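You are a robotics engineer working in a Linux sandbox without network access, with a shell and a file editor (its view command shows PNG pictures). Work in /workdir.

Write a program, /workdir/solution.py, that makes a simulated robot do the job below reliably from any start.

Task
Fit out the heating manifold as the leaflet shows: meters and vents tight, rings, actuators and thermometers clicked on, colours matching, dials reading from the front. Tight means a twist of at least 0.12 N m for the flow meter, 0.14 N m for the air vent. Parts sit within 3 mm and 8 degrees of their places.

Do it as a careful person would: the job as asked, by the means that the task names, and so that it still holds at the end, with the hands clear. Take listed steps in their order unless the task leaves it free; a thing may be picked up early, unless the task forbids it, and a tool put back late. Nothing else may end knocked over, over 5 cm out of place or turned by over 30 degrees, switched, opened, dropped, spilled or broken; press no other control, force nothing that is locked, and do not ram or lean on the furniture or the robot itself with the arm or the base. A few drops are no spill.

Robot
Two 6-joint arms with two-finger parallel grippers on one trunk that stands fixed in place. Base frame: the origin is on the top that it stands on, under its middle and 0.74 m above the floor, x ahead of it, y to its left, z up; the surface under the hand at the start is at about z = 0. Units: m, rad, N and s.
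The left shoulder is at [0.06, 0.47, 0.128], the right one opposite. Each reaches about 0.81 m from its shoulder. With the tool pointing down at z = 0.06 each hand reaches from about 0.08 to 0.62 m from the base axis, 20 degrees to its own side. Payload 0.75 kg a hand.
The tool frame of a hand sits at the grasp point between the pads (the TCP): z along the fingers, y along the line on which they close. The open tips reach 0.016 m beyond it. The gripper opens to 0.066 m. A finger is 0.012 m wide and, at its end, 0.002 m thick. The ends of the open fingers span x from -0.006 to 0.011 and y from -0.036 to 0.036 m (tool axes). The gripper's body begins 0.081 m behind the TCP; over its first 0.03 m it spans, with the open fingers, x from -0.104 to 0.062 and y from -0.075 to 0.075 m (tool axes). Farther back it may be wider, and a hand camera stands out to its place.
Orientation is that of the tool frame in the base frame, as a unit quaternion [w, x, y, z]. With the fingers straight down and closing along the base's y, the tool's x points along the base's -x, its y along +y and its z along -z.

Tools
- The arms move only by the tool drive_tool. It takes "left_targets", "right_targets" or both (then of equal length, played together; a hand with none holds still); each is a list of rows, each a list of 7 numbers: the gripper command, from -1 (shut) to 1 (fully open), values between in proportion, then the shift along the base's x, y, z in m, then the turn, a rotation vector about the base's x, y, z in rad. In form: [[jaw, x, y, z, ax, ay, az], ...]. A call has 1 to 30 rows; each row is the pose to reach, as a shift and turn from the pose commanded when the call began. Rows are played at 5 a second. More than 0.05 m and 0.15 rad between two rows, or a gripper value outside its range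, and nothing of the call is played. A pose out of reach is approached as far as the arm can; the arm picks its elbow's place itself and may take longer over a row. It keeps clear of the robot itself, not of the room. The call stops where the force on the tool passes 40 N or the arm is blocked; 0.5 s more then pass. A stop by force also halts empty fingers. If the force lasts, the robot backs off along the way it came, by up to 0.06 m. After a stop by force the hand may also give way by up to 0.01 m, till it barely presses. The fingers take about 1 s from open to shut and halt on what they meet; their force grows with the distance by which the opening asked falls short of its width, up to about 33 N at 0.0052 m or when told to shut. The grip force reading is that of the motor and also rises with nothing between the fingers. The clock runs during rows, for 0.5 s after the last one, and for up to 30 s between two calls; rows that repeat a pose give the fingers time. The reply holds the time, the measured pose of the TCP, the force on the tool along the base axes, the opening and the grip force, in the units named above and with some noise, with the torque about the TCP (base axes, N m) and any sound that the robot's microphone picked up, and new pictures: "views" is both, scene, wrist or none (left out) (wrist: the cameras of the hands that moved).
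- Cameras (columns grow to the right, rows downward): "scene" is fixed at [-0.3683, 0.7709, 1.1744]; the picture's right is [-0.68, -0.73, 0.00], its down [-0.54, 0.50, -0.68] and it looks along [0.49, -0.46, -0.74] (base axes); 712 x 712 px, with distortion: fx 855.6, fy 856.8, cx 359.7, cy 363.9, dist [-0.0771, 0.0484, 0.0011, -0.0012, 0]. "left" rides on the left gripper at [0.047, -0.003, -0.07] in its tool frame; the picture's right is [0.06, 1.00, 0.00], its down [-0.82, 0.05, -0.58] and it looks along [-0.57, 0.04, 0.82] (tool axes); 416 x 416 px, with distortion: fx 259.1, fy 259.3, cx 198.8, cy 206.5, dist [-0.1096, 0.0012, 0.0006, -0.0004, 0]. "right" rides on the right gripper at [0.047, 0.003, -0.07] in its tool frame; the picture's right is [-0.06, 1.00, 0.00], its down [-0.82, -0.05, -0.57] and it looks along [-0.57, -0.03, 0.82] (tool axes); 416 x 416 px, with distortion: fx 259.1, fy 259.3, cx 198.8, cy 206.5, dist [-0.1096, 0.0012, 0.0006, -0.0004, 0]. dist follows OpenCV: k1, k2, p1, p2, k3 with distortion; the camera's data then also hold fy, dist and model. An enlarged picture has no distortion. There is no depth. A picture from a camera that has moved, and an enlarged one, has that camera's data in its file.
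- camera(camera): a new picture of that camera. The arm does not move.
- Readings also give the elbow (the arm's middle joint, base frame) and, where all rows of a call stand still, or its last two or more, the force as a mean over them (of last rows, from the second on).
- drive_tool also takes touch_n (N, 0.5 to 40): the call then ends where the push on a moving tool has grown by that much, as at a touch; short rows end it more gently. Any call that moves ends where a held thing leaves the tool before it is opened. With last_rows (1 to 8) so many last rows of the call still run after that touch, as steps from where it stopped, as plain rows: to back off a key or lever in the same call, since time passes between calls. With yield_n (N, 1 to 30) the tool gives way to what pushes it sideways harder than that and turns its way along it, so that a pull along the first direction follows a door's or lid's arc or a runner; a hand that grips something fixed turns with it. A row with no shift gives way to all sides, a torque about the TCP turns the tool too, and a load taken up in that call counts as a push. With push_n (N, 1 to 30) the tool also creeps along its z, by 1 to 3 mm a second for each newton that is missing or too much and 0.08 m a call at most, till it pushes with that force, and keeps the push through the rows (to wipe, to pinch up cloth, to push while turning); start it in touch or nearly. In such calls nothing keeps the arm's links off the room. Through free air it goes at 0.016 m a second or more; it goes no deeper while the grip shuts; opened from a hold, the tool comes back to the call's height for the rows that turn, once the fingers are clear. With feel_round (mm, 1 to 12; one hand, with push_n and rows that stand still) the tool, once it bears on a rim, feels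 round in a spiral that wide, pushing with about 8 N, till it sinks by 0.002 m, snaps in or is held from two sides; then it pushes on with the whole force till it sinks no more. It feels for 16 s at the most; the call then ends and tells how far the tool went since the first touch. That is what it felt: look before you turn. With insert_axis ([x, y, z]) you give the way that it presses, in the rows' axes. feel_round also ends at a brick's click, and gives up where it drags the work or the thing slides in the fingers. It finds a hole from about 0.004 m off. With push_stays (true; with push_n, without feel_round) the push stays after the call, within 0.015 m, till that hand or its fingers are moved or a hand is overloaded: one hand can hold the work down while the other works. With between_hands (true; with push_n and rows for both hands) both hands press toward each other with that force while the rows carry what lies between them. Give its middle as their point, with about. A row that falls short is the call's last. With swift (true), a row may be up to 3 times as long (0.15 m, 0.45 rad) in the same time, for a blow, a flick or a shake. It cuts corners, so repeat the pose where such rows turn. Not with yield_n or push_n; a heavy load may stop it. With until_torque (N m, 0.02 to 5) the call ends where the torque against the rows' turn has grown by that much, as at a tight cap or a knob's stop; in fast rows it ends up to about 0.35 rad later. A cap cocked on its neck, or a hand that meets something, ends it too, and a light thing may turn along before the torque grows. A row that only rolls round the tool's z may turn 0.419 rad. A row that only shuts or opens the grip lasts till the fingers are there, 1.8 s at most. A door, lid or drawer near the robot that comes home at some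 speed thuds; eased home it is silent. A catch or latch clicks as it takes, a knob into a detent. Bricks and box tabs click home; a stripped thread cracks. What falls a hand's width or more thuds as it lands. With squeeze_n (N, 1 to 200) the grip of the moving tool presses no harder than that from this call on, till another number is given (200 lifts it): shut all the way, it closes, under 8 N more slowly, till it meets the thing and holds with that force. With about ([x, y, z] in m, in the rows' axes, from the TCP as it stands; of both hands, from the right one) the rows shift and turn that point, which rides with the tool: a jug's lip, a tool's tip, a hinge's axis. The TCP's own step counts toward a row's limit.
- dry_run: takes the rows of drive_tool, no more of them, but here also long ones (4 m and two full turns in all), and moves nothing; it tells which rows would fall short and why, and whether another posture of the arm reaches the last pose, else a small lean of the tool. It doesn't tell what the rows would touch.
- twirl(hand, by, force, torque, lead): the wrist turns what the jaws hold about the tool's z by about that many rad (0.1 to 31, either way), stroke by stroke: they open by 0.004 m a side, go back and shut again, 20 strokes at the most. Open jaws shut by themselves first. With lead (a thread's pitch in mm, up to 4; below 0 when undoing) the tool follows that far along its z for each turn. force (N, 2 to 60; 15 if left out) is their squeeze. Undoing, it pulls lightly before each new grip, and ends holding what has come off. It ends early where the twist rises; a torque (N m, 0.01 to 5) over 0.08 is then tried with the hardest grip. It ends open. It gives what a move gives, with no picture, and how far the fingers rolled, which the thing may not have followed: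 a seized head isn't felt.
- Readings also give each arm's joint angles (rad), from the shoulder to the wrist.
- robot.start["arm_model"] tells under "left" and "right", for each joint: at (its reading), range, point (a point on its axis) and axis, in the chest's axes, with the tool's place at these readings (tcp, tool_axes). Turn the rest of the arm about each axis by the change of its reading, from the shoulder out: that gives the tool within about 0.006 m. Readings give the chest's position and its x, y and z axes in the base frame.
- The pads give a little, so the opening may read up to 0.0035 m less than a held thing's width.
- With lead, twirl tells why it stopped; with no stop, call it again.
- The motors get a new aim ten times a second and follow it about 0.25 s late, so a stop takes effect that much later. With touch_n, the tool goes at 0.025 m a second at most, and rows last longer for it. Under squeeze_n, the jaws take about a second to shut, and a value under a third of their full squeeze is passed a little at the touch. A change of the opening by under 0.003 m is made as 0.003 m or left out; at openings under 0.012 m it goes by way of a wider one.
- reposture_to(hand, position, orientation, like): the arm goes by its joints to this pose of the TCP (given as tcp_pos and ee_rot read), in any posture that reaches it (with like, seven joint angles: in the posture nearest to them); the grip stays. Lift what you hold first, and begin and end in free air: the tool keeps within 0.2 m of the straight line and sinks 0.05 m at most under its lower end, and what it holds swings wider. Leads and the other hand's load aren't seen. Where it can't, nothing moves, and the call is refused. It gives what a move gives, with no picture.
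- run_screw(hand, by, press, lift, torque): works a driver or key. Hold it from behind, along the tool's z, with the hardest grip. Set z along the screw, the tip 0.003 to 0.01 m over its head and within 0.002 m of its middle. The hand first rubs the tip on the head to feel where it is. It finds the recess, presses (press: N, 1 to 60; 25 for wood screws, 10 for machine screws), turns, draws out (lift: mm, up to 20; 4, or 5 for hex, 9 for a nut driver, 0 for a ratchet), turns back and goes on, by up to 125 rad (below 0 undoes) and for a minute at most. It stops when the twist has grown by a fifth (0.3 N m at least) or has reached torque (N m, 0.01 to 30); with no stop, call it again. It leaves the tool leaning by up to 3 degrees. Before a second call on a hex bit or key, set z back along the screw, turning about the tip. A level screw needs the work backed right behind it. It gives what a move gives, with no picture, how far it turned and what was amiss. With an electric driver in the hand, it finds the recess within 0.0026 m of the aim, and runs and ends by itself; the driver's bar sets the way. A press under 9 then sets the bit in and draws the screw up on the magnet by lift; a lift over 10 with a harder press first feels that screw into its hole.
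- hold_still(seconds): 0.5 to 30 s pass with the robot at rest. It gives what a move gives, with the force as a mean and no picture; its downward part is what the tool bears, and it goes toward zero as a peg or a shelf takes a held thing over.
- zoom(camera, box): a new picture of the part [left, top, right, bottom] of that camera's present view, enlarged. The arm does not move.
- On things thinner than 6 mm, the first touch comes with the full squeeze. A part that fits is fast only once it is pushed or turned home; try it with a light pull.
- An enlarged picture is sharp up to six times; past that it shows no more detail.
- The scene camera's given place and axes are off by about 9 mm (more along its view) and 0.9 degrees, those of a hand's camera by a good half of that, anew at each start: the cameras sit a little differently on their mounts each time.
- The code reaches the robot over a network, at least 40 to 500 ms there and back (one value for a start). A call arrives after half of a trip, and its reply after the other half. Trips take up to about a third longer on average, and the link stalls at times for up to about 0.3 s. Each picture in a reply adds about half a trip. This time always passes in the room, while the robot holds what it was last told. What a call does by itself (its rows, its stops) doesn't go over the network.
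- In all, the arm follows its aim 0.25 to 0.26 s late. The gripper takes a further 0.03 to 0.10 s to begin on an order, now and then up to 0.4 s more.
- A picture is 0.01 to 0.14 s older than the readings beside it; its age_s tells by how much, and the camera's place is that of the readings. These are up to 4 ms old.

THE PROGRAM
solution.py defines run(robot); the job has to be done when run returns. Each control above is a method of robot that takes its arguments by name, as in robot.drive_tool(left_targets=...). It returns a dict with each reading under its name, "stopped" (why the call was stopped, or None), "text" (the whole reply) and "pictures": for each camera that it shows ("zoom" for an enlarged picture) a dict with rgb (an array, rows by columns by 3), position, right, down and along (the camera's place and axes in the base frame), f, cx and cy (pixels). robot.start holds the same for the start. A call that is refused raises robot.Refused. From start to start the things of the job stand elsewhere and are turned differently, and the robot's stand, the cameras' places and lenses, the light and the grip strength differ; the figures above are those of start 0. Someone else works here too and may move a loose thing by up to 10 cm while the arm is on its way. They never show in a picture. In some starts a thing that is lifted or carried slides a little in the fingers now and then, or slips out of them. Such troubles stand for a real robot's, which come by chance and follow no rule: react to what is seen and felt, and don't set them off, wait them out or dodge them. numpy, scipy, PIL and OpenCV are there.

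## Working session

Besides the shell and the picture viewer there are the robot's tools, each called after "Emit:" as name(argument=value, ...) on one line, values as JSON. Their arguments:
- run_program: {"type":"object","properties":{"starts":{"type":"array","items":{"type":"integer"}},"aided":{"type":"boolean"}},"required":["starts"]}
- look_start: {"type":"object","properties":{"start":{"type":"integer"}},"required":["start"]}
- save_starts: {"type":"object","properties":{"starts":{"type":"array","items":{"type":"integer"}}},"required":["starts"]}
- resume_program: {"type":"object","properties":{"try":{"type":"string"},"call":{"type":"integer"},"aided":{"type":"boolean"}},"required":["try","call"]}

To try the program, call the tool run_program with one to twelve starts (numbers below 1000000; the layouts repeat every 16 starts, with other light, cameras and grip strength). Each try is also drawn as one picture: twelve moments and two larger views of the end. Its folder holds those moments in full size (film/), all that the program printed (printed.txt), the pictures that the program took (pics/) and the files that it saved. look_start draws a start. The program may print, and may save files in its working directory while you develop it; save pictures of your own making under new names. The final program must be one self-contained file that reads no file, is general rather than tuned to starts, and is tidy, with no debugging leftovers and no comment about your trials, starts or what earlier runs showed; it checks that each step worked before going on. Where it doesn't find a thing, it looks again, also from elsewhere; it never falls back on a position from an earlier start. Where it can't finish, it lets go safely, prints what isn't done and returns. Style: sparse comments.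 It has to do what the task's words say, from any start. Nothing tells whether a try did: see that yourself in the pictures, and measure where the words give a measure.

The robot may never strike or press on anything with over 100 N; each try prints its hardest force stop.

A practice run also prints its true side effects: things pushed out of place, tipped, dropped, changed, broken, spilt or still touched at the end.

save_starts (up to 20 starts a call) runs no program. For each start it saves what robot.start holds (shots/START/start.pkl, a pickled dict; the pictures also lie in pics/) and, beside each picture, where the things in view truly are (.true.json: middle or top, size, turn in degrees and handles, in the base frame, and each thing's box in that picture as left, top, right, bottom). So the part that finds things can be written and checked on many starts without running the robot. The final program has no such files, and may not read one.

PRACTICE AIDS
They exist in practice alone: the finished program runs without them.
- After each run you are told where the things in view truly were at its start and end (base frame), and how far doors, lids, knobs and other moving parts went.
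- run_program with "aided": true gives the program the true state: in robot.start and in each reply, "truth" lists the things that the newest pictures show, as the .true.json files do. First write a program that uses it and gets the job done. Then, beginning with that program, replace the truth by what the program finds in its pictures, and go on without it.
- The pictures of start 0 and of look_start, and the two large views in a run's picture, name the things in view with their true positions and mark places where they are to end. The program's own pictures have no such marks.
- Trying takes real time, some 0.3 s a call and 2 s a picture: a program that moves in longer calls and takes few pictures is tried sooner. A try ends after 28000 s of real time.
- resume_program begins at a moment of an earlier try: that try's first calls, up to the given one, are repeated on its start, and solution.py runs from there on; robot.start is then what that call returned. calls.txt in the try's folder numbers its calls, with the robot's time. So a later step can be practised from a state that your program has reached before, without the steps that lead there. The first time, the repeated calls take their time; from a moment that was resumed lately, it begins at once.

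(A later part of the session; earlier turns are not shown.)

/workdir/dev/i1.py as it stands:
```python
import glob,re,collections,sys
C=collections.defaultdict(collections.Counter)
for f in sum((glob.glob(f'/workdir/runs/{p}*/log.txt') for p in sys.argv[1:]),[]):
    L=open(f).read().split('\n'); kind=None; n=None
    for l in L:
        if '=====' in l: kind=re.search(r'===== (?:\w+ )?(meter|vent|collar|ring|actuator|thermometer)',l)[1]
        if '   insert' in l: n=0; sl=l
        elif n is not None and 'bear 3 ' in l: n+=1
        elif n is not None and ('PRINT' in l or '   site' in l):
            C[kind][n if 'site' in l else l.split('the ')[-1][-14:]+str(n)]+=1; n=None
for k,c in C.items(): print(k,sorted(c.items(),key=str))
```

Emit:
run_program(starts=[1200,1201,1206,1209,1213,1214,1215,1217,1202,1203,1204,1205], aided=true)

```text
start 1200: the program ran to its end; ended at 1538 s after 1151 calls; force stops 0; side effects: none; picture: runs/038_start1200/film.png
truly, at the start (base frame, m): lock collar middle [0.21, 0.491, 0.006], turned 7.0 degrees; lock collar middle [0.506, 0.5, 0.006], turned 38.0 degrees; lock collar middle [0.073, 0.188, 0.006], turned 140.0 degrees; lock collar middle [0.163, 0.338, 0.006], turned -123.0 degrees; flow meter middle [0.337, 0.561, 0.05], turned -77.0 degrees; valve adapter ring middle [0.129, -0.108, 0.006], turned -89.0 degrees; yellow actuator middle [0.168, -0.322, 0.021], turned -29.0 degrees; flow meter middle [0.349, 0.509, 0.05], turned -77.0 degrees; valve adapter ring middle [0.177, -0.246, 0.006], turned -111.0 degrees; green actuator middle [0.405, -0.174, 0.026], turned -85.0 degrees; flow meter middle [0.36, 0.457, 0.05], turned -77.0 degrees; valve adapter ring middle [0.328, -0.179, 0.006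], turned -124.0 degrees; orange actuator middle [0.446, -0.318, 0.026], turned -118.0 degrees; flow meter middle [0.372, 0.406, 0.05], turned -77.0 degrees; valve adapter ring middle [0.25, -0.255, 0.006], turned -63.0 degrees; purple actuator middle [0.47, -0.181, 0.026], turned -75.0 degrees
truly, at the end (base frame, m): lock collar middle [0.354, 0.093, 0.09], turned -84.0 degrees; lock collar middle [0.355, 0.148, 0.09], turned -51.0 degrees; lock collar middle [0.355, -0.017, 0.09], turned -100.0 degrees; lock collar middle [0.355, 0.038, 0.09], turned 162.0 degrees; flow meter middle [0.355, 0.148, 0.092], turned 169.0 degrees; yellow actuator middle [0.27, 0.148, 0.092], turned -12.0 degrees; flow meter middle [0.355, 0.093, 0.092], turned -151.0 degrees; green actuator middle [0.27, 0.092, 0.092], turned -69.0 degrees; flow meter middle [0.355, 0.038, 0.092], turned -164.0 degrees; orange actuator middle [0.27, 0.038, 0.092], turned -73.0 degrees; flow meter middle [0.355, -0.017, 0.092], turned 28.0 degrees; purple actuator middle [0.27, -0.017, 0.092], turned -44.0 degrees; air vent middle [0.27, -0.073, 0.089], turned -23.0 degrees; red thermometer middle [0.355, 0.205, 0.078], turned -90.0 degrees; air vent middle [0.355, -0.073, 0.089], turned 34.0 degrees; blue thermometer middle [0.27, 0.205, 0.078], turned -91.0 degrees
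calls 1151 pics 223 sim 1538s real 1519s cpu 123s mishaps 2

start 1201: the program ran to its end; ended at 1964 s after 1180 calls; force stops 0; side effects: none; picture: runs/038_start1201/film.png
truly, at the start (base frame, m): lock collar middle [0.201, 0.228, 0.006], turned -72.0 degrees; lock collar middle [0.142, -0.04, 0.006], turned 150.0 degrees; lock collar middle [0.181, 0.465, 0.006], turned 98.0 degrees; lock collar middle [0.159, 0.372, 0.006], turned 152.0 degrees; flow meter middle [0.402, 0.392, 0.05], turned -91.0 degrees; valve adapter ring middle [0.166, -0.173, 0.006], turned -106.0 degrees; yellow actuator middle [0.127, -0.296, 0.026], turned -128.0 degrees; flow meter middle [0.401, 0.339, 0.05], turned -91.0 degrees; valve adapter ring middle [0.222, -0.308, 0.006], turned -74.0 degrees; green actuator middle [0.38, -0.289, 0.021], turned -179.0 degrees; flow meter middle [0.4, 0.286, 0.05], turned -91.0 degrees; valve adapter ring middle [0.31, -0.269, 0.006], turned -71.0 degrees; orange actuator middle [0.226, -0.427, 0.026], turned -98.0 degrees; flow meter middle [0.399, 0.233, 0.05], turned -91.0 degrees; valve adapter ring middle [0.309, -0.328, 0.006], turned -75.0 degrees; purple actuator middle [0.335, -0.406, 0.026], turned -87.0 degrees
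truly, at the end (base frame, m): lock collar middle [0.355, -0.007, 0.09], turned -102.0 degrees; lock collar middle [0.355, -0.118, 0.09], turned 165.0 degrees; lock collar middle [0.355, 0.047, 0.09], turned -7.0 degrees; lock collar middle [0.355, -0.062, 0.09], turned -59.0 degrees; flow meter middle [0.355, 0.048, 0.092], turned 166.0 degrees; yellow actuator middle [0.27, 0.048, 0.092], turned 143.0 degrees; flow meter middle [0.355, -0.007, 0.092], turned -122.0 degrees; green actuator middle [0.27, -0.007, 0.092], turned -15.0 degrees; flow meter middle [0.355, -0.062, 0.092], turned 74.0 degrees; orange actuator middle [0.27, -0.062, 0.092], turned -52.0 degrees; flow meter middle [0.355, -0.117, 0.092], turned -106.0 degrees; purple actuator middle [0.27, -0.117, 0.092], turned -42.0 degrees; air vent middle [0.27, -0.173, 0.089], turned 180.0 degrees; red thermometer middle [0.355, 0.105, 0.078], turned -89.0 degrees; air vent middle [0.355, -0.173, 0.089], turned -130.0 degrees; blue thermometer middle [0.27, 0.105, 0.078], turned -90.0 degrees
calls 1180 pics 226 sim 1964s real 1827s cpu 121s mishaps 0

start 1206: the program ran to its end; ended at 1515 s after 1197 calls; force stops 0; side effects: none; picture: runs/038_start1206/film.png
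truly, at the start (base frame, m): lock collar middle [0.413, 0.526, 0.006], turned 43.0 degrees; lock collar middle [0.431, 0.633, 0.006], turned 39.0 degrees; lock collar middle [0.12, 0.589, 0.006], turned -148.0 degrees; lock collar middle [0.164, 0.779, 0.006], turned 89.0 degrees; flow meter middle [0.268, 0.643, 0.05], turned -81.0 degrees; valve adapter ring middle [0.118, 0.016, 0.006], turned -108.0 degrees; yellow actuator middle [0.092, -0.162, 0.026], turned -122.0 degrees; flow meter middle [0.276, 0.59, 0.05], turned -81.0 degrees; valve adapter ring middle [0.171, -0.133, 0.006], turned 26.0 degrees; green actuator middle [0.441, -0.009, 0.026], turned -118.0 degrees; flow meter middle [0.283, 0.538, 0.05], turned -81.0 degrees; valve adapter ring middle [0.195, -0.029, 0.006], turned -93.0 degrees; orange actuator middle [0.199, -0.213, 0.021], turned 81.0 degrees; flow meter middle [0.291, 0.485, 0.05], turned -81.0 degrees; valve adapter ring middle [0.246, -0.085, 0.006], turned -76.0 degrees; purple actuator middle [0.402, -0.107, 0.026], turned -94.0 degrees
truly, at the end (base frame, m): lock collar middle [0.305, 0.132, 0.09], turned 58.0 degrees; lock collar middle [0.305, 0.243, 0.09], turned -96.0 degrees; lock collar middle [0.304, 0.188, 0.09], turned 47.0 degrees; lock collar middle [0.304, 0.297, 0.09], turned -61.0 degrees; flow meter middle [0.305, 0.297, 0.092], turned 132.0 degrees; yellow actuator middle [0.22, 0.298, 0.092], turned -168.0 degrees; flow meter middle [0.305, 0.243, 0.092], turned 120.0 degrees; green actuator middle [0.22, 0.242, 0.092], turned 17.0 degrees; flow meter middle [0.305, 0.188, 0.092], turned 87.0 degrees; orange actuator middle [0.22, 0.187, 0.092], turned 16.0 degrees; flow meter middle [0.305, 0.132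, 0.092], turned 25.0 degrees; purple actuator middle [0.22, 0.132, 0.092], turned 71.0 degrees; air vent middle [0.22, 0.077, 0.089], turned -92.0 degrees; red thermometer middle [0.305, 0.355, 0.078], turned -90.0 degrees; air vent middle [0.305, 0.077, 0.089], turned -96.0 degrees; blue thermometer middle [0.22, 0.355, 0.079], turned -91.0 degrees
calls 1197 pics 235 sim 1515s real 1562s cpu 152s mishaps 4

start 1209: the program ran to its end; ended at 1704 s after 1284 calls; force stops 0; side effects: none; picture: runs/038_start1209/film.png
truly, at the start (base frame, m): lock collar middle [0.027, 0.254, 0.006], turned -130.0 degrees; lock collar middle [0.275, 0.22, 0.006], turned 87.0 degrees; lock collar middle [0.162, 0.147, 0.006], turned 173.0 degrees; lock collar middle [0.202, 0.463, 0.006], turned 153.0 degrees; flow meter middle [0.42, 0.414, 0.05], turned -76.0 degrees; valve adapter ring middle [0.172, -0.259, 0.006], turned -89.0 degrees; yellow actuator middle [0.139, -0.323, 0.026], turned -66.0 degrees; flow meter middle [0.433, 0.363, 0.05], turned -76.0 degrees; valve adapter ring middle [0.236, -0.29, 0.006], turned -116.0 degrees; green actuator middle [0.366, -0.276, 0.026], turned -76.0 degrees; flow meter middle [0.447, 0.311, 0.05], turned -76.0 degrees; valve adapter ring middle [0.303, -0.254, 0.006], turned -92.0 degrees; orange actuator middle [0.299, -0.47, 0.021], turned 61.0 degrees; flow meter middle [0.46, 0.26, 0.05], turned -76.0 degrees; valve adapter ring middle [0.308, -0.349, 0.006], turned -110.0 degrees; purple actuator middle [0.392, -0.394, 0.026], turned -121.0 degrees
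truly, at the end (base frame, m): lock collar middle [0.355, -0.007, 0.09], turned -133.0 degrees; lock collar middle [0.355, -0.063, 0.09], turned 87.0 degrees; lock collar middle [0.355, -0.118, 0.09], turned -172.0 degrees; lock collar middle [0.354, 0.048, 0.09], turned 50.0 degrees; flow meter middle [0.355, 0.048, 0.092], turned -165.0 degrees; yellow actuator middle [0.27, 0.048, 0.092], turned -155.0 degrees; flow meter middle [0.355, -0.007, 0.092], turned -119.0 degrees; green actuator middle [0.27, -0.007, 0.092], turned -30.0 degrees; flow meter middle [0.355, -0.062, 0.092], turned 64.0 degrees; orange actuator middle [0.27, -0.062, 0.092], turned 59.0 degrees; flow meter middle [0.355, -0.117, 0.092], turned -106.0 degrees; purple actuator middle [0.27, -0.117, 0.092], turned 44.0 degrees; air vent middle [0.27, -0.173, 0.089], turned -162.0 degrees; red thermometer middle [0.355, 0.105, 0.078], turned -90.0 degrees; air vent middle [0.355, -0.173, 0.089], turned -122.0 degrees; blue thermometer middle [0.27, 0.105, 0.078], turned -90.0 degrees
calls 1284 pics 254 sim 1704s real 1641s cpu 142s mishaps 1

start 1213: the program ran to its end; ended at 1770 s after 1117 calls; force stops 0; side effects: none; picture: runs/038_start1213/film.png
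truly, at the start (base frame, m): lock collar middle [0.44, 0.226, 0.006], turned 83.0 degrees; lock collar middle [0.468, 0.572, 0.006], turned 81.0 degrees; lock collar middle [0.388, 0.631, 0.006], turned -78.0 degrees; lock collar middle [0.431, 0.483, 0.006], turned -88.0 degrees; flow meter middle [0.34, 0.523, 0.05], turned -94.0 degrees; valve adapter ring middle [0.197, -0.185, 0.006], turned -94.0 degrees; yellow actuator middle [0.179, -0.318, 0.026], turned -89.0 degrees; flow meter middle [0.337, 0.47, 0.05], turned -94.0 degrees; valve adapter ring middle [0.223, -0.258, 0.006], turned -96.0 degrees; green actuator middle [0.431, -0.171, 0.026], turned -117.0 degrees; flow meter middle [0.333, 0.417, 0.05], turned -94.0 degrees; valve adapter ring middle [0.288, -0.188, 0.006], turned -109.0 degrees; orange actuator middle [0.271, -0.36, 0.026], turned -115.0 degrees; flow meter middle [0.33, 0.364, 0.05], turned -94.0 degrees; valve adapter ring middle [0.313, -0.26, 0.006], turned -109.0 degrees; purple actuator middle [0.464, -0.245, 0.026], turned -54.0 degrees
truly, at the end (base frame, m): lock collar middle [0.355, -0.018, 0.09], turned 83.0 degrees; lock collar middle [0.355, 0.093, 0.09], turned -53.0 degrees; lock collar middle [0.356, 0.148, 0.09], turned 162.0 degrees; lock collar middle [0.355, 0.037, 0.09], turned 137.0 degrees; flow meter middle [0.355, 0.148, 0.092], turned 147.0 degrees; yellow actuator middle [0.27, 0.147, 0.092], turned -29.0 degrees; flow meter middle [0.355, 0.093, 0.092], turned 88.0 degrees; green actuator middle [0.27, 0.092, 0.092], turned -102.0 degrees; flow meter middle [0.355, 0.037, 0.092], turned -148.0 degrees; orange actuator middle [0.27, 0.037, 0.092], turned -85.0 degrees; flow meter middle [0.355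, -0.018, 0.092], turned 6.0 degrees; purple actuator middle [0.27, -0.018, 0.092], turned -24.0 degrees; air vent middle [0.27, -0.073, 0.089], turned -42.0 degrees; red thermometer middle [0.355, 0.205, 0.078], turned -90.0 degrees; air vent middle [0.355, -0.073, 0.089], turned 177.0 degrees; blue thermometer middle [0.27, 0.205, 0.078], turned -91.0 degrees
calls 1117 pics 198 sim 1770s real 1637s cpu 107s mishaps 0

start 1214: the program ran to its end; ended at 1661 s after 1299 calls; force stops 0; side effects: none; picture: runs/038_start1214/film.png
truly, at the start (base frame, m): lock collar middle [0.25, 0.434, 0.006], turned 3.0 degrees; lock collar middle [0.463, 0.15, 0.006], turned 161.0 degrees; lock collar middle [0.103, 0.343, 0.006], turned -121.0 degrees; flow meter middle [0.489, 0.399, 0.05], turned -95.0 degrees; valve adapter ring middle [0.14, -0.255, 0.006], turned -117.0 degrees; yellow actuator middle [0.161, -0.344, 0.021], turned 145.0 degrees; flow meter middle [0.484, 0.347, 0.05], turned -95.0 degrees; valve adapter ring middle [0.238, -0.328, 0.006], turned -124.0 degrees; green actuator middle [0.382, -0.264, 0.026], turned -76.0 degrees; flow meter middle [0.48, 0.294, 0.05], turned -95.0 degrees; valve adapter ring middle [0.316, -0.288, 0.006], turned -80.0 degrees; orange actuator middle [0.354, -0.466, 0.021], turned -175.0 degrees; flow meter middle [0.475, 0.241, 0.05], turned -95.0 degrees; valve adapter ring middle [0.241, -0.256, 0.006], turned -74.0 degrees; purple actuator middle [0.422, -0.376, 0.026], turned -112.0 degrees; air vent middle [0.429, 0.404, 0.047], turned -95.0 degrees
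truly, at the end (base frame, m): lock collar middle [0.356, 0.047, 0.09], turned -86.0 degrees; lock collar middle [0.354, -0.118, 0.09], turned 136.0 degrees; lock collar middle [0.355, -0.007, 0.09], turned -49.0 degrees; lock collar middle [0.355, -0.062, 0.09], turned 59.0 degrees; flow meter middle [0.355, 0.047, 0.092], turned 173.0 degrees; yellow actuator middle [0.27, 0.048, 0.092], turned -118.0 degrees; flow meter middle [0.355, -0.007, 0.092], turned 87.0 degrees; green actuator middle [0.27, -0.008, 0.092], turned -61.0 degrees; flow meter middle [0.355, -0.062, 0.092], turned 85.0 degrees; orange actuator middle [0.27, -0.063, 0.092], turned 0.0 degrees; flow meter middle [0.355, -0.118, 0.092], turned -95.0 degrees; purple actuator middle [0.27, -0.118, 0.092], turned -21.0 degrees; air vent middle [0.27, -0.173, 0.089], turned -163.0 degrees; red thermometer middle [0.355, 0.105, 0.078], turned -91.0 degrees; air vent middle [0.355, -0.173, 0.089], turned -110.0 degrees; blue thermometer middle [0.27, 0.105, 0.078], turned -91.0 degrees
calls 1299 pics 257 sim 1661s real 1636s cpu 147s mishaps 1

start 1215: the program ran to its end; ended at 1560 s after 1133 calls; force stops 0; side effects: none; picture: runs/038_start1215/film.png
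truly, at the start (base frame, m): lock collar middle [0.425, 0.602, 0.006], turned 156.0 degrees; lock collar middle [0.488, 0.385, 0.006], turned 40.0 degrees; lock collar middle [0.333, 0.613, 0.006], turned 149.0 degrees; lock collar middle [0.162, 0.155, 0.006], turned -97.0 degrees; flow meter middle [0.389, 0.481, 0.05], turned -126.0 degrees; valve adapter ring middle [0.153, -0.108, 0.006], turned -124.0 degrees; yellow actuator middle [0.127, -0.317, 0.026], turned -86.0 degrees; flow meter middle [0.358, 0.438, 0.05], turned -126.0 degrees; valve adapter ring middle [0.188, -0.221, 0.006], turned -125.0 degrees; green actuator middle [0.368, -0.159, 0.026], turned -94.0 degrees; flow meter middle [0.327, 0.396, 0.05], turned -126.0 degrees; valve adapter ring middle [0.297, -0.168, 0.006], turned -127.0 degrees; orange actuator middle [0.447, -0.329, 0.026], turned -66.0 degrees; flow meter middle [0.296, 0.353, 0.05], turned -126.0 degrees; valve adapter ring middle [0.286, -0.289, 0.006], turned -57.0 degrees; purple actuator middle [0.371, -0.27, 0.026], turned -95.0 degrees
truly, at the end (base frame, m): lock collar middle [0.355, 0.092, 0.09], turned 21.0 degrees; lock collar middle [0.355, 0.037, 0.09], turned -81.0 degrees; lock collar middle [0.355, 0.148, 0.09], turned 61.0 degrees; lock collar middle [0.355, -0.018, 0.09], turned -157.0 degrees; flow meter middle [0.355, 0.148, 0.092], turned 149.0 degrees; yellow actuator middle [0.27, 0.148, 0.092], turned -42.0 degrees; flow meter middle [0.355, 0.092, 0.092], turned 99.0 degrees; green actuator middle [0.27, 0.092, 0.092], turned -94.0 degrees; flow meter middle [0.355, 0.037, 0.092], turned 85.0 degrees; orange actuator middle [0.27, 0.037, 0.092], turned -21.0 degrees; flow meter middle [0.355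, -0.018, 0.092], turned 127.0 degrees; purple actuator middle [0.27, -0.017, 0.092], turned -64.0 degrees; air vent middle [0.27, -0.073, 0.089], turned -66.0 degrees; red thermometer middle [0.355, 0.205, 0.078], turned -90.0 degrees; air vent middle [0.355, -0.073, 0.089], turned 133.0 degrees; blue thermometer middle [0.27, 0.205, 0.078], turned -91.0 degrees
calls 1133 pics 209 sim 1560s real 1532s cpu 109s mishaps 1

start 1217: the program ran to its end; ended at 1932 s after 1173 calls; force stops 0; side effects: none; picture: runs/038_start1217/film.png
truly, at the start (base frame, m): lock collar middle [0.201, 0.228, 0.006], turned -72.0 degrees; lock collar middle [0.142, -0.04, 0.006], turned 150.0 degrees; lock collar middle [0.181, 0.465, 0.006], turned 98.0 degrees; lock collar middle [0.159, 0.371, 0.006], turned 152.0 degrees; flow meter middle [0.403, 0.392, 0.05], turned -91.0 degrees; valve adapter ring middle [0.166, -0.173, 0.006], turned -106.0 degrees; yellow actuator middle [0.127, -0.296, 0.026], turned -128.0 degrees; flow meter middle [0.402, 0.339, 0.05], turned -91.0 degrees; valve adapter ring middle [0.222, -0.308, 0.006], turned -74.0 degrees; green actuator middle [0.38, -0.289, 0.021], turned -179.0 degrees; flow meter middle [0.401, 0.286, 0.05], turned -91.0 degrees; valve adapter ring middle [0.31, -0.27, 0.006], turned -71.0 degrees; orange actuator middle [0.226, -0.427, 0.026], turned -98.0 degrees; flow meter middle [0.4, 0.233, 0.05], turned -91.0 degrees; valve adapter ring middle [0.309, -0.329, 0.006], turned -75.0 degrees; purple actuator middle [0.334, -0.406, 0.026], turned -87.0 degrees
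truly, at the end (base frame, m): lock collar middle [0.355, -0.008, 0.09], turned -103.0 degrees; lock collar middle [0.355, -0.118, 0.09], turned 165.0 degrees; lock collar middle [0.354, 0.048, 0.09], turned 3.0 degrees; lock collar middle [0.356, -0.062, 0.09], turned -59.0 degrees; flow meter middle [0.355, 0.048, 0.092], turned 177.0 degrees; yellow actuator middle [0.27, 0.047, 0.092], turned 143.0 degrees; flow meter middle [0.355, -0.008, 0.092], turned -119.0 degrees; green actuator middle [0.27, -0.008, 0.092], turned -14.0 degrees; flow meter middle [0.355, -0.062, 0.092], turned 67.0 degrees; orange actuator middle [0.27, -0.063, 0.092], turned -53.0 degrees; flow meter middle [0.355, -0.118, 0.092], turned -106.0 degrees; purple actuator middle [0.27, -0.117, 0.092], turned -41.0 degrees; air vent middle [0.27, -0.173, 0.089], turned -165.0 degrees; red thermometer middle [0.355, 0.105, 0.078], turned -90.0 degrees; air vent middle [0.355, -0.173, 0.089], turned -99.0 degrees; blue thermometer middle [0.27, 0.105, 0.078], turned -90.0 degrees
calls 1173 pics 223 sim 1932s real 1786s cpu 111s mishaps 0

start 1202: the program ran to its end; ended at 1786 s after 1247 calls; force stops 0; side effects: none; picture: runs/038_start1202/film.png
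truly, at the start (base frame, m): lock collar middle [0.263, 0.373, 0.006], turned 156.0 degrees; lock collar middle [0.259, 0.269, 0.006], turned -166.0 degrees; lock collar middle [0.197, 0.245, 0.006], turned -73.0 degrees; lock collar middle [0.189, 0.533, 0.006], turned 108.0 degrees; flow meter middle [0.414, 0.468, 0.05], turned -91.0 degrees; valve adapter ring middle [0.178, -0.217, 0.006], turned -99.0 degrees; yellow actuator middle [0.13, -0.297, 0.026], turned -125.0 degrees; flow meter middle [0.414, 0.415, 0.05], turned -91.0 degrees; valve adapter ring middle [0.276, -0.345, 0.006], turned -88.0 degrees; green actuator middle [0.376, -0.218, 0.021], turned 11.0 degrees; flow meter middle [0.413, 0.362, 0.05], turned -91.0 degrees; valve adapter ring middle [0.269, -0.21, 0.006], turned -80.0 degrees; orange actuator middle [0.372, -0.404, 0.021], turned 59.0 degrees; flow meter middle [0.412, 0.309, 0.05], turned -91.0 degrees; valve adapter ring middle [0.305, -0.275, 0.006], turned -110.0 degrees; purple actuator middle [0.393, -0.29, 0.026], turned -105.0 degrees
truly, at the end (base frame, m): lock collar middle [0.355, 0.043, 0.09], turned 50.0 degrees; lock collar middle [0.354, -0.012, 0.09], turned 149.0 degrees; lock collar middle [0.355, -0.068, 0.09], turned -61.0 degrees; lock collar middle [0.354, 0.098, 0.09], turned -12.0 degrees; flow meter middle [0.355, 0.098, 0.092], turned 165.0 degrees; yellow actuator middle [0.27, 0.097, 0.092], turned -139.0 degrees; flow meter middle [0.355, 0.043, 0.092], turned -141.0 degrees; green actuator middle [0.27, 0.043, 0.092], turned -62.0 degrees; flow meter middle [0.355, -0.012, 0.092], turned 107.0 degrees; orange actuator middle [0.27, -0.012, 0.092], turned 59.0 degrees; flow meter middle [0.355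, -0.068, 0.092], turned 59.0 degrees; purple actuator middle [0.27, -0.068, 0.092], turned -76.0 degrees; air vent middle [0.27, -0.123, 0.089], turned 175.0 degrees; red thermometer middle [0.355, 0.155, 0.078], turned -90.0 degrees; air vent middle [0.355, -0.123, 0.089], turned 168.0 degrees; blue thermometer middle [0.27, 0.155, 0.078], turned -91.0 degrees
calls 1247 pics 227 sim 1785s real 1696s cpu 121s mishaps 0

start 1203: the program ran to its end; ended at 1397 s after 1141 calls; force stops 0; side effects: none; picture: runs/038_start1203/film.png
truly, at the start (base frame, m): lock collar middle [0.449, 0.44, 0.006], turned 16.0 degrees; lock collar middle [0.188, 0.312, 0.006], turned -124.0 degrees; lock collar middle [0.364, 0.141, 0.006], turned 166.0 degrees; lock collar middle [0.23, 0.525, 0.006], turned 46.0 degrees; flow meter middle [0.335, 0.449, 0.05], turned -85.0 degrees; valve adapter ring middle [0.082, -0.102, 0.006], turned -140.0 degrees; yellow actuator middle [0.076, -0.321, 0.026], turned -108.0 degrees; flow meter middle [0.34, 0.396, 0.05], turned -85.0 degrees; valve adapter ring middle [0.188, -0.259, 0.006], turned -106.0 degrees; green actuator middle [0.353, -0.227, 0.026], turned -126.0 degrees; flow meter middle [0.345, 0.344, 0.05], turned -85.0 degrees; valve adapter ring middle [0.229, -0.202, 0.006], turned -97.0 degrees; orange actuator middle [0.177, -0.36, 0.026], turned -96.0 degrees; flow meter middle [0.35, 0.291, 0.05], turned -85.0 degrees; valve adapter ring middle [0.155, -0.19, 0.006], turned -119.0 degrees; purple actuator middle [0.372, -0.301, 0.026], turned -75.0 degrees
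truly, at the end (base frame, m): lock collar middle [0.305, -0.012, 0.09], turned -119.0 degrees; lock collar middle [0.305, -0.067, 0.09], turned -123.0 degrees; lock collar middle [0.305, 0.098, 0.09], turned -164.0 degrees; lock collar middle [0.306, 0.043, 0.09], turned -89.0 degrees; flow meter middle [0.305, 0.098, 0.092], turned 171.0 degrees; yellow actuator middle [0.22, 0.097, 0.092], turned 87.0 degrees; flow meter middle [0.305, 0.043, 0.092], turned -141.0 degrees; green actuator middle [0.22, 0.042, 0.092], turned -96.0 degrees; flow meter middle [0.305, -0.012, 0.092], turned -160.0 degrees; orange actuator middle [0.22, -0.013, 0.092], turned -81.0 degrees; flow meter middle [0.305, -0.067, 0.092], turned 121.0 degrees; purple actuator middle [0.22, -0.067, 0.092], turned -46.0 degrees; air vent middle [0.22, -0.123, 0.089], turned 158.0 degrees; red thermometer middle [0.305, 0.155, 0.078], turned -90.0 degrees; air vent middle [0.305, -0.123, 0.089], turned -120.0 degrees; blue thermometer middle [0.22, 0.155, 0.078], turned -90.0 degrees
calls 1141 pics 213 sim 1397s real 1452s cpu 114s mishaps 0

start 1204: the program ran to its end; ended at 1522 s after 1166 calls; force stops 0; side effects: none; picture: runs/038_start1204/film.png
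truly, at the start (base frame, m): lock collar middle [0.524, 0.462, 0.006], turned 42.0 degrees; lock collar middle [0.173, 0.29, 0.006], turned 76.0 degrees; lock collar middle [0.191, 0.146, 0.006], turned 160.0 degrees; flow meter middle [0.357, 0.435, 0.05], turned -108.0 degrees; valve adapter ring middle [0.167, -0.209, 0.006], turned -96.0 degrees; yellow actuator middle [0.209, -0.406, 0.026], turned -97.0 degrees; flow meter middle [0.341, 0.384, 0.05], turned -108.0 degrees; valve adapter ring middle [0.189, -0.314, 0.006], turned -115.0 degrees; green actuator middle [0.377, -0.279, 0.026], turned -78.0 degrees; flow meter middle [0.325, 0.334, 0.05], turned -108.0 degrees; valve adapter ring middle [0.314, -0.287, 0.006], turned -86.0 degrees; orange actuator middle [0.37, -0.438, 0.026], turned -108.0 degrees; flow meter middle [0.308, 0.284, 0.05], turned -108.0 degrees; valve adapter ring middle [0.317, -0.361, 0.006], turned -72.0 degrees; purple actuator middle [0.46, -0.374, 0.026], turned -75.0 degrees; air vent middle [0.3, 0.453, 0.047], turned -108.0 degrees
truly, at the end (base frame, m): lock collar middle [0.355, 0.048, 0.09], turned -47.0 degrees; lock collar middle [0.355, -0.063, 0.09], turned 76.0 degrees; lock collar middle [0.356, -0.118, 0.09], turned 174.0 degrees; lock collar middle [0.355, -0.008, 0.09], turned 141.0 degrees; flow meter middle [0.355, 0.048, 0.092], turned 147.0 degrees; yellow actuator middle [0.27, 0.047, 0.092], turned -142.0 degrees; flow meter middle [0.355, -0.008, 0.092], turned 102.0 degrees; green actuator middle [0.27, -0.007, 0.092], turned -49.0 degrees; flow meter middle [0.355, -0.063, 0.092], turned 104.0 degrees; orange actuator middle [0.27, -0.063, 0.092], turned -48.0 degrees; flow meter middle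 [0.355, -0.118, 0.092], turned -94.0 degrees; purple actuator middle [0.27, -0.118, 0.092], turned -31.0 degrees; air vent middle [0.27, -0.173, 0.089], turned 164.0 degrees; red thermometer middle [0.355, 0.105, 0.078], turned -91.0 degrees; air vent middle [0.355, -0.173, 0.089], turned -167.0 degrees; blue thermometer middle [0.27, 0.105, 0.078], turned -90.0 degrees
calls 1166 pics 215 sim 1522s real 1497s cpu 112s mishaps 0

start 1205: the program ran to its end; ended at 2012 s after 1234 calls; force stops 0; side effects: none; picture: runs/038_start1205/film.png
truly, at the start (base frame, m): lock collar middle [0.237, 0.46, 0.006], turned -151.0 degrees; lock collar middle [0.195, 0.359, 0.006], turned -134.0 degrees; lock collar middle [0.144, 0.297, 0.006], turned -20.0 degrees; lock collar middle [0.464, 0.139, 0.006], turned 61.0 degrees; flow meter middle [0.392, 0.378, 0.05], turned -99.0 degrees; valve adapter ring middle [0.134, -0.265, 0.006], turned -74.0 degrees; yellow actuator middle [0.226, -0.41, 0.021], turned -179.0 degrees; flow meter middle [0.384, 0.325, 0.05], turned -99.0 degrees; valve adapter ring middle [0.154, -0.333, 0.006], turned -91.0 degrees; green actuator middle [0.39, -0.254, 0.026], turned -84.0 degrees; flow meter middle [0.376, 0.273, 0.05], turned -99.0 degrees; valve adapter ring middle [0.245, -0.273, 0.006], turned -136.0 degrees; orange actuator middle [0.419, -0.411, 0.026], turned -81.0 degrees; flow meter middle [0.368, 0.22, 0.05], turned -99.0 degrees; valve adapter ring middle [0.272, -0.344, 0.006], turned -101.0 degrees; purple actuator middle [0.319, -0.407, 0.026], turned -68.0 degrees
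truly, at the end (base frame, m): lock collar middle [0.355, 0.048, 0.09], turned 118.0 degrees; lock collar middle [0.355, -0.007, 0.09], turned 108.0 degrees; lock collar middle [0.354, -0.063, 0.09], turned -19.0 degrees; lock collar middle [0.355, -0.118, 0.09], turned -120.0 degrees; flow meter middle [0.355, 0.048, 0.092], turned 173.0 degrees; yellow actuator middle [0.27, 0.048, 0.092], turned -135.0 degrees; flow meter middle [0.355, -0.007, 0.092], turned -113.0 degrees; green actuator middle [0.27, -0.007, 0.092], turned -114.0 degrees; flow meter middle [0.355, -0.062, 0.092], turned 97.0 degrees; orange actuator middle [0.27, -0.062, 0.092], turned 9.0 degrees; flow meter middle [0.355, -0.117, 0.092], turned -83.0 degrees; purple actuator middle [0.27, -0.117, 0.092], turned -23.0 degrees; air vent middle [0.27, -0.173, 0.089], turned 178.0 degrees; red thermometer middle [0.355, 0.105, 0.078], turned -90.0 degrees; air vent middle [0.355, -0.173, 0.089], turned -137.0 degrees; blue thermometer middle [0.27, 0.105, 0.078], turned -90.0 degrees
calls 1234 pics 237 sim 2012s real 1826s cpu 127s mishaps 1
```

```bash
cd /workdir; grep -E "PRINT|STOPPED|REFUSED" runs/038*/log.txt | cut -c1-220; grep -h HEARD runs/038*/log.txt | sed 's/.*HEARD//' | sort | uniq -c; python dev/i1.py 038 | tail -20
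```

```text
runs/038_start1200/log.txt:[959 1251s] PRINT Trying again after: no adapter ring can be taken
runs/038_start1200/log.txt:[991 1297s] PRINT Trying again after: the yellow actuator is not where it was seen
runs/038_start1205/log.txt:[933 1486s] PRINT Trying again after: the lock collar is not where it was seen
runs/038_start1206/log.txt:[817 979s] PRINT Trying again after: the lock collar is not where it was seen
runs/038_start1206/log.txt:[974 1182s] PRINT Trying again after: no free way
runs/038_start1206/log.txt:[977 1191s] PRINT Trying again after: no free way
runs/038_start1206/log.txt:[980 1199s] PRINT Trying again after: no free way
runs/038_start1209/log.txt:[1193 1574s] STOPPED: stopped in row 6 (right hand): the held thing left the tool; the commanded pose is now the measured one
runs/038_start1209/log.txt:[1193 1574s] PRINT Trying again after: stopped in row 6 (right hand): the held thing left the tool; the commanded pose is now the measured one
runs/038_start1214/log.txt:[1052 1321s] PRINT Trying again after: the adapter ring is not where it was seen
runs/038_start1215/log.txt:[815 1099s] PRINT Trying again after: the lock collar is not where it was seen
    120  snap
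meter [(1, 48)]
vent [(1, 23), (2, 1)]
collar [(1, 45), (2, 3)]
ring [(1, 42), (2, 5), (4, 1)]
actuator [(1, 47), (2, 1)]
thermometer [(1, 24)]
```

```bash
cd /workdir; dev/lg 038_start1200 900 1000 'bear|settle' 170 | head -70; echo; dev/lg 038_start1206 940 1010 'bear|settle' 170 | head -60
```

```text
[905 1169s] HEARD snap
[910 1173s]    site True 61.9 65/0.73 TRUE[9.2 1.4 1.3] tilt 0 z 0.068
[910 1173s] -- fasten
[910 1173s] done adapter ring for yellow
[910 1173s] ===== adapter ring for green real 1213
[910 1173s] -- fetch
[910 1173s] choose adapter ring@[ 366.5 -151.2   -0.7] tilt 0 R [ 366.8 -151.2   20.2] yaw 0 tilt 11 q [ 0.89  0.26  1.99 -0.21  0.79  1.  ]
[913 1184s]    sight False 19/0.76 cam change [-0.   0.   0.2  0.   0.   0. ] local [0. 0. 0.]
[916 1188s]    shut 33.5
[917 1189s] -- deliver
[920 1195s]    hold ['192/0.68', '215/0.73'] change [-0.9  0.2  0.4 -0.   0.  -0. ] slant -11.6 w 33.5 TRUE[-4.8 -0.8  0.6] tilt 0 z 0.102
[920 1195s]    insert [308.6 120.3  62. ] R [308.4 119.5  83. ] yaw 60 tilt 12 q [ 1.22  0.82  0.79 -0.03  1.34  0.13]
[930 1208s] HEARD snap
[934 1213s]    site True 62.9 133/0.98 TRUE[-3.8  0.5 -2.1] tilt 0 z 0.068
[934 1213s] -- fasten
[934 1213s] done adapter ring for green
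[934 1213s] ===== adapter ring for orange real 1249
[934 1213s] -- fetch
[934 1213s] choose adapter ring@[ 287.6 -226.4   -0.8] tilt 0 R [ 289.4 -224.7   18.7] yaw 45 tilt 0 q [0.84 0.04 2.29 0.01 0.81 0.01]
[940 1224s]    shut 33.7
[941 1225s] -- deliver
[943 1229s]    hold ['214/0.69', '218/0.75'] change [-1.4  0.2 -0.4 -0.  -0.  -0. ] slant -0.4 w 33.7 TRUE[-4.1  1.2  0.9] tilt 0 z 0.096
[943 1229s]    insert [308.6  65.3  62. ] R [310.4  66.9  82.9] yaw 45 tilt 0 q [1.17 0.76 0.89 0.01 1.49 0.34]
[953 1242s] HEARD snap
[957 1246s]    site True 62.7 120/0.87 TRUE[-3.7  1.1 -2.2] tilt 0 z 0.068
[957 1246s] -- fasten
[957 1246s] done adapter ring for orange
[957 1246s] ===== adapter ring for purple real 1279
[957 1246s] -- fetch
[957 1246s] choose adapter ring@[ 215.4 -217.    -1.8] tilt 0 R [ 216.6 -214.8   17.7] yaw 60 tilt 0 q [ 1.08 -0.05  2.42  0.01  0.78 -0.01]
[959 1251s] -- fetch
[959 1251s]    lose adapter ring@[ 216.2 -216.8   -2.1] tilt 0
[959 1251s] PRINT Trying again after: no adapter ring can be taken
[959 1251s] MISHAP w 58.8 R [ 215.1 -214.7   48. ] yaw 60 tilt 0 q [ 1.08 -0.14  2.38  0.01  0.9  -0.01]
[962 1256s] -- fetch
[962 1256s] search [('adapter ring', 1)]
[964 1258s]    found adapter ring@[ 215.6 -217.2   -0.7] tilt 0 view 964 range 0.27
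[964 1258s] searched, missing []
[964 1258s] choose adapter ring@[ 215.6 -217.2   -0.7] tilt 0 R [ 218.  -217.9   18.8] yaw 345 tilt 0 q [ 1.07 -0.06  2.42  0.01  0.79  1.29]
[966 1262s]    sight False 0/0.00 cam change [0. 0. 0. 0. 0. 0.] local [0. 0. 0.]
[969 1267s]    shut 33.5
[970 1268s] -- deliver
[972 1273s]    hold ['245/0.78', '243/0.77'] change [-0.5  0.3 -0.  -0.   0.   0. ] slant 0.2 w 33.5 TRUE[-3.9  0.9  0.4] tilt 0 z 0.098
[972 1273s]    insert [308.5  10.3  62. ] R [309.4  12.7  80.8] yaw 75 tilt 0 q [ 1.13  0.56  1.25  0.01  1.34 -0.22]
[979 1282s] HEARD snap
[983 1288s]    site True 63.0 132/0.96 TRUE[-3.4  1.1 -2.2] tilt 0 z 0.068
[983 1288s] -- fasten
[983 1288s] done adapter ring for purple
[983 1288s] ===== yellow actuator on its valve real 1313
[983 1288s] -- fetch
[984 1288s]    permits True cramp -20.4 R [ 202.4 -291.9   29.6] yaw 331 tilt 0 q [ 0.95 -0.32  2.64  0.01  0.83  1.41] every row is in reach
[985 1288s]    permits True cramp -18.4 R [ 196.6 -288.6   29. ] yaw 151 tilt 11 q [ 1.2  -0.31  2.65 -0.26  0.86 -1.29] every row is in reach
[986 1288s]    permits True cramp -20.2 R [ 198.  -289.4   29.6] yaw 151 tilt 0 q [ 0.98 -0.33  2.64  0.01  0.83 -1.7 ] every row is in reach
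[987 1288s]    permits True cramp -410.3 L [160.  -62.5  44.5] yaw 270 tilt 0 q [ 1.48  0.86  0.81 -0.01  1.43 -0.12] left hand would fall short: row 10, 11, 12, 13, 14 (
[988 1288s]    permits True cramp -17.4 R [ 191.5 -285.8   28. ] yaw 151 tilt 26 q [ 1.47 -0.19  2.63 -0.5   0.97 -0.86] every row is in reach
[989 1288s]    permits True cramp -16.9 R [ 189.5 -284.7   26.6] yaw 151 tilt 40 q [ 1.65 -0.02  2.58 -0.63  1.12 -0.58] every row is in reach
[989 1288s] choose yellow actuator@[ 229.1 -306.7   21.1] tilt 90 R [ 189.5 -284.7   26.6] yaw 151 tilt 40 q [ 1.65 -0.02  2.58 -0.63  1.12 -0.58]
[991 1297s]    sight False 0/0.00 cam change [-0.1  0.  -0.1  0.   0.   0. ] local [0. 0. 0.]
[991 1297s]    lose yellow actuator@[ 229.1 -306.7   21.1] tilt 90
[991 1297s]    gone yellow actuator@[ 229.1 -306.7   21.1] tilt 90 view 991
[991 1297s] PRINT Trying again after: the yellow actuator is not where it was seen
[991 1297s] MISHAP w 65.7 R [ 189.2 -285.5   74.6] yaw 150 tilt 40 q [ 1.65 -0.2   2.53 -0.57  1.3  -0.71]
[994 1302s] -- fetch
[994 1302s] search [('yellow actuator', 1)]
[997 1306s]    found yellow actuator@[ 257.9 -251.1   21.3] tilt 90 view 997 range 0.25
[997 1306s] searched, missing []
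[998 1306s]    permits True cramp -410.3 L [160.  -62.5  44.5] yaw 270 tilt 0 q [ 1.48  0.86  0.81 -0.01  1.43 -0.12] every row is in reach
[998 1306s] choose yellow actuator@[ 257.9 -251.1   21.3] tilt 90 R [ 225.3 -225.2   29.4] yaw 322 tilt 50 q [ 1.54  0.26  2.26 -0.68  1.31  2.59]
[1000 1315s]    sight False 0/0.00 cam change [0. 0. 0. 0. 0. 0.] local [0. 0. 0.]

[940 1132s]    sight False 0/0.00 cam change [ 0. -0. -0.  0.  0.  0.] local [0. 0. 0.]
[945 1138s]    shut 33.6
[946 1139s] -- deliver
[949 1145s]    hold ['158/0.57', '194/0.69'] change [-1.1 -0.  -0.1  0.   0.   0. ] slant -11.7 w 33.6 TRUE[-4.7 -1.2  0.9] tilt 0 z 0.1
[949 1145s]    insert [224.2  91.   62. ] L [224.   91.3  85. ] yaw 315 tilt 12 q [ 1.15  0.04  2.03 -0.07  0.89  0.43]
[956 1154s] HEARD snap
[961 1158s]    site True 62.3 138/0.93 TRUE[-4.1 -1.2 -1.1] tilt 0 z 0.068
[961 1158s] -- fasten
[961 1158s] done adapter ring for purple
[961 1158s] ===== yellow actuator on its valve real 1244
[961 1158s] -- fetch
[962 1158s]    permits True cramp -442.2 L [  94.1 -200.2   44.4] yaw 105 tilt 11 q [ 1.53  1.04  0.49 -0.02  1.42 -2.91] every row is in reach
[962 1158s] choose yellow actuator@[  95.3 -204.7   -0.1] tilt 0 L [  94.1 -200.2   44.4] yaw 105 tilt 11 q [ 1.53  1.04  0.49 -0.02  1.42 -2.91]
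[966 1173s]    sight False 0/0.00 cam change [ 0.1  0.1 -0.   0.   0.   0. ] local [0. 0. 0.]
[967 1173s]    permits True cramp -441.5 L [  95.4 -199.3   44.6] yaw 105 tilt 11 q [ 1.52  1.03  0.51 -0.02  1.42 -2.91] every row is in reach
[973 1181s]    shut 40.8
[974 1182s] -- deliver
[974 1182s] PRINT Trying again after: no free way
[974 1182s] MISHAP w 40.8 L [  95.6 -197.6   41.9] yaw 105 tilt 10 q [ 1.52  1.06  0.47 -0.01  1.45 -2.91]
[977 1191s] -- deliver
[977 1191s] PRINT Trying again after: no free way
[977 1191s] MISHAP w 40.8 L [  96.9 -200.7  122.2] yaw 106 tilt 16 q [ 1.52  1.01  0.3  -0.02  1.57 -2.92]
[980 1199s] -- deliver
[980 1199s] PRINT Trying again after: no free way
[980 1199s] MISHAP w 40.8 L [  97.6 -201.6  149.5] yaw 106 tilt 20 q [ 1.52  0.88  0.47 -0.02  1.46 -2.91]
[983 1207s] -- deliver
[988 1223s]    hold ['281/0.90', '283/0.90'] change [-0.5  0.1  0.4 -0.   0.  -0. ] slant 10.8 w 40.8 TRUE[-3.2 -2.5 -0.6] tilt 0 z 0.121
[988 1223s]    insert [224. 256.  66.] L [226.6 260.2 104.1] yaw 60 tilt 11 q [ 0.62 -0.34  2.36  0.24  1.11  1.59]
[993 1230s] HEARD snap
[998 1234s]    site True 66.8 184/0.88 TRUE[-3.1 -1.3 -1.2] tilt 0 z 0.092
[998 1234s] -- fasten
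[998 1234s] done yellow actuator on its valve
[998 1234s] ===== green actuator on its valve real 1330
[998 1234s] -- fetch
[999 1234s]    permits True cramp -395.1 L [ 200.6 -102.4   44.5] yaw 285 tilt 0 q [1.31 0.77 0.99 0.03 1.39 0.01] every row is in reach
[999 1234s] choose green actuator@[445.7 -49.6   0.2] tilt 0 R [444.5 -54.   44.7] yaw 255 tilt 11 q [0.83 0.86 0.85 0.12 1.3  2.65]
[1003 1245s]    sight False 12/0.75 cam change [0. 0. 0. 0. 0. 0.] local [0. 0. 0.]
[1008 1252s]    shut 40.3
[1009 1253s] -- deliver
[1010 1253s]    permits True cramp -395.1 L [ 200.6 -102.4   44.5] yaw 285 tilt 0 q [1.31 0.77 0.99 0.03 1.39 0.01] left hand would fall short: row 11, 12, 13, 14 (row 11
```

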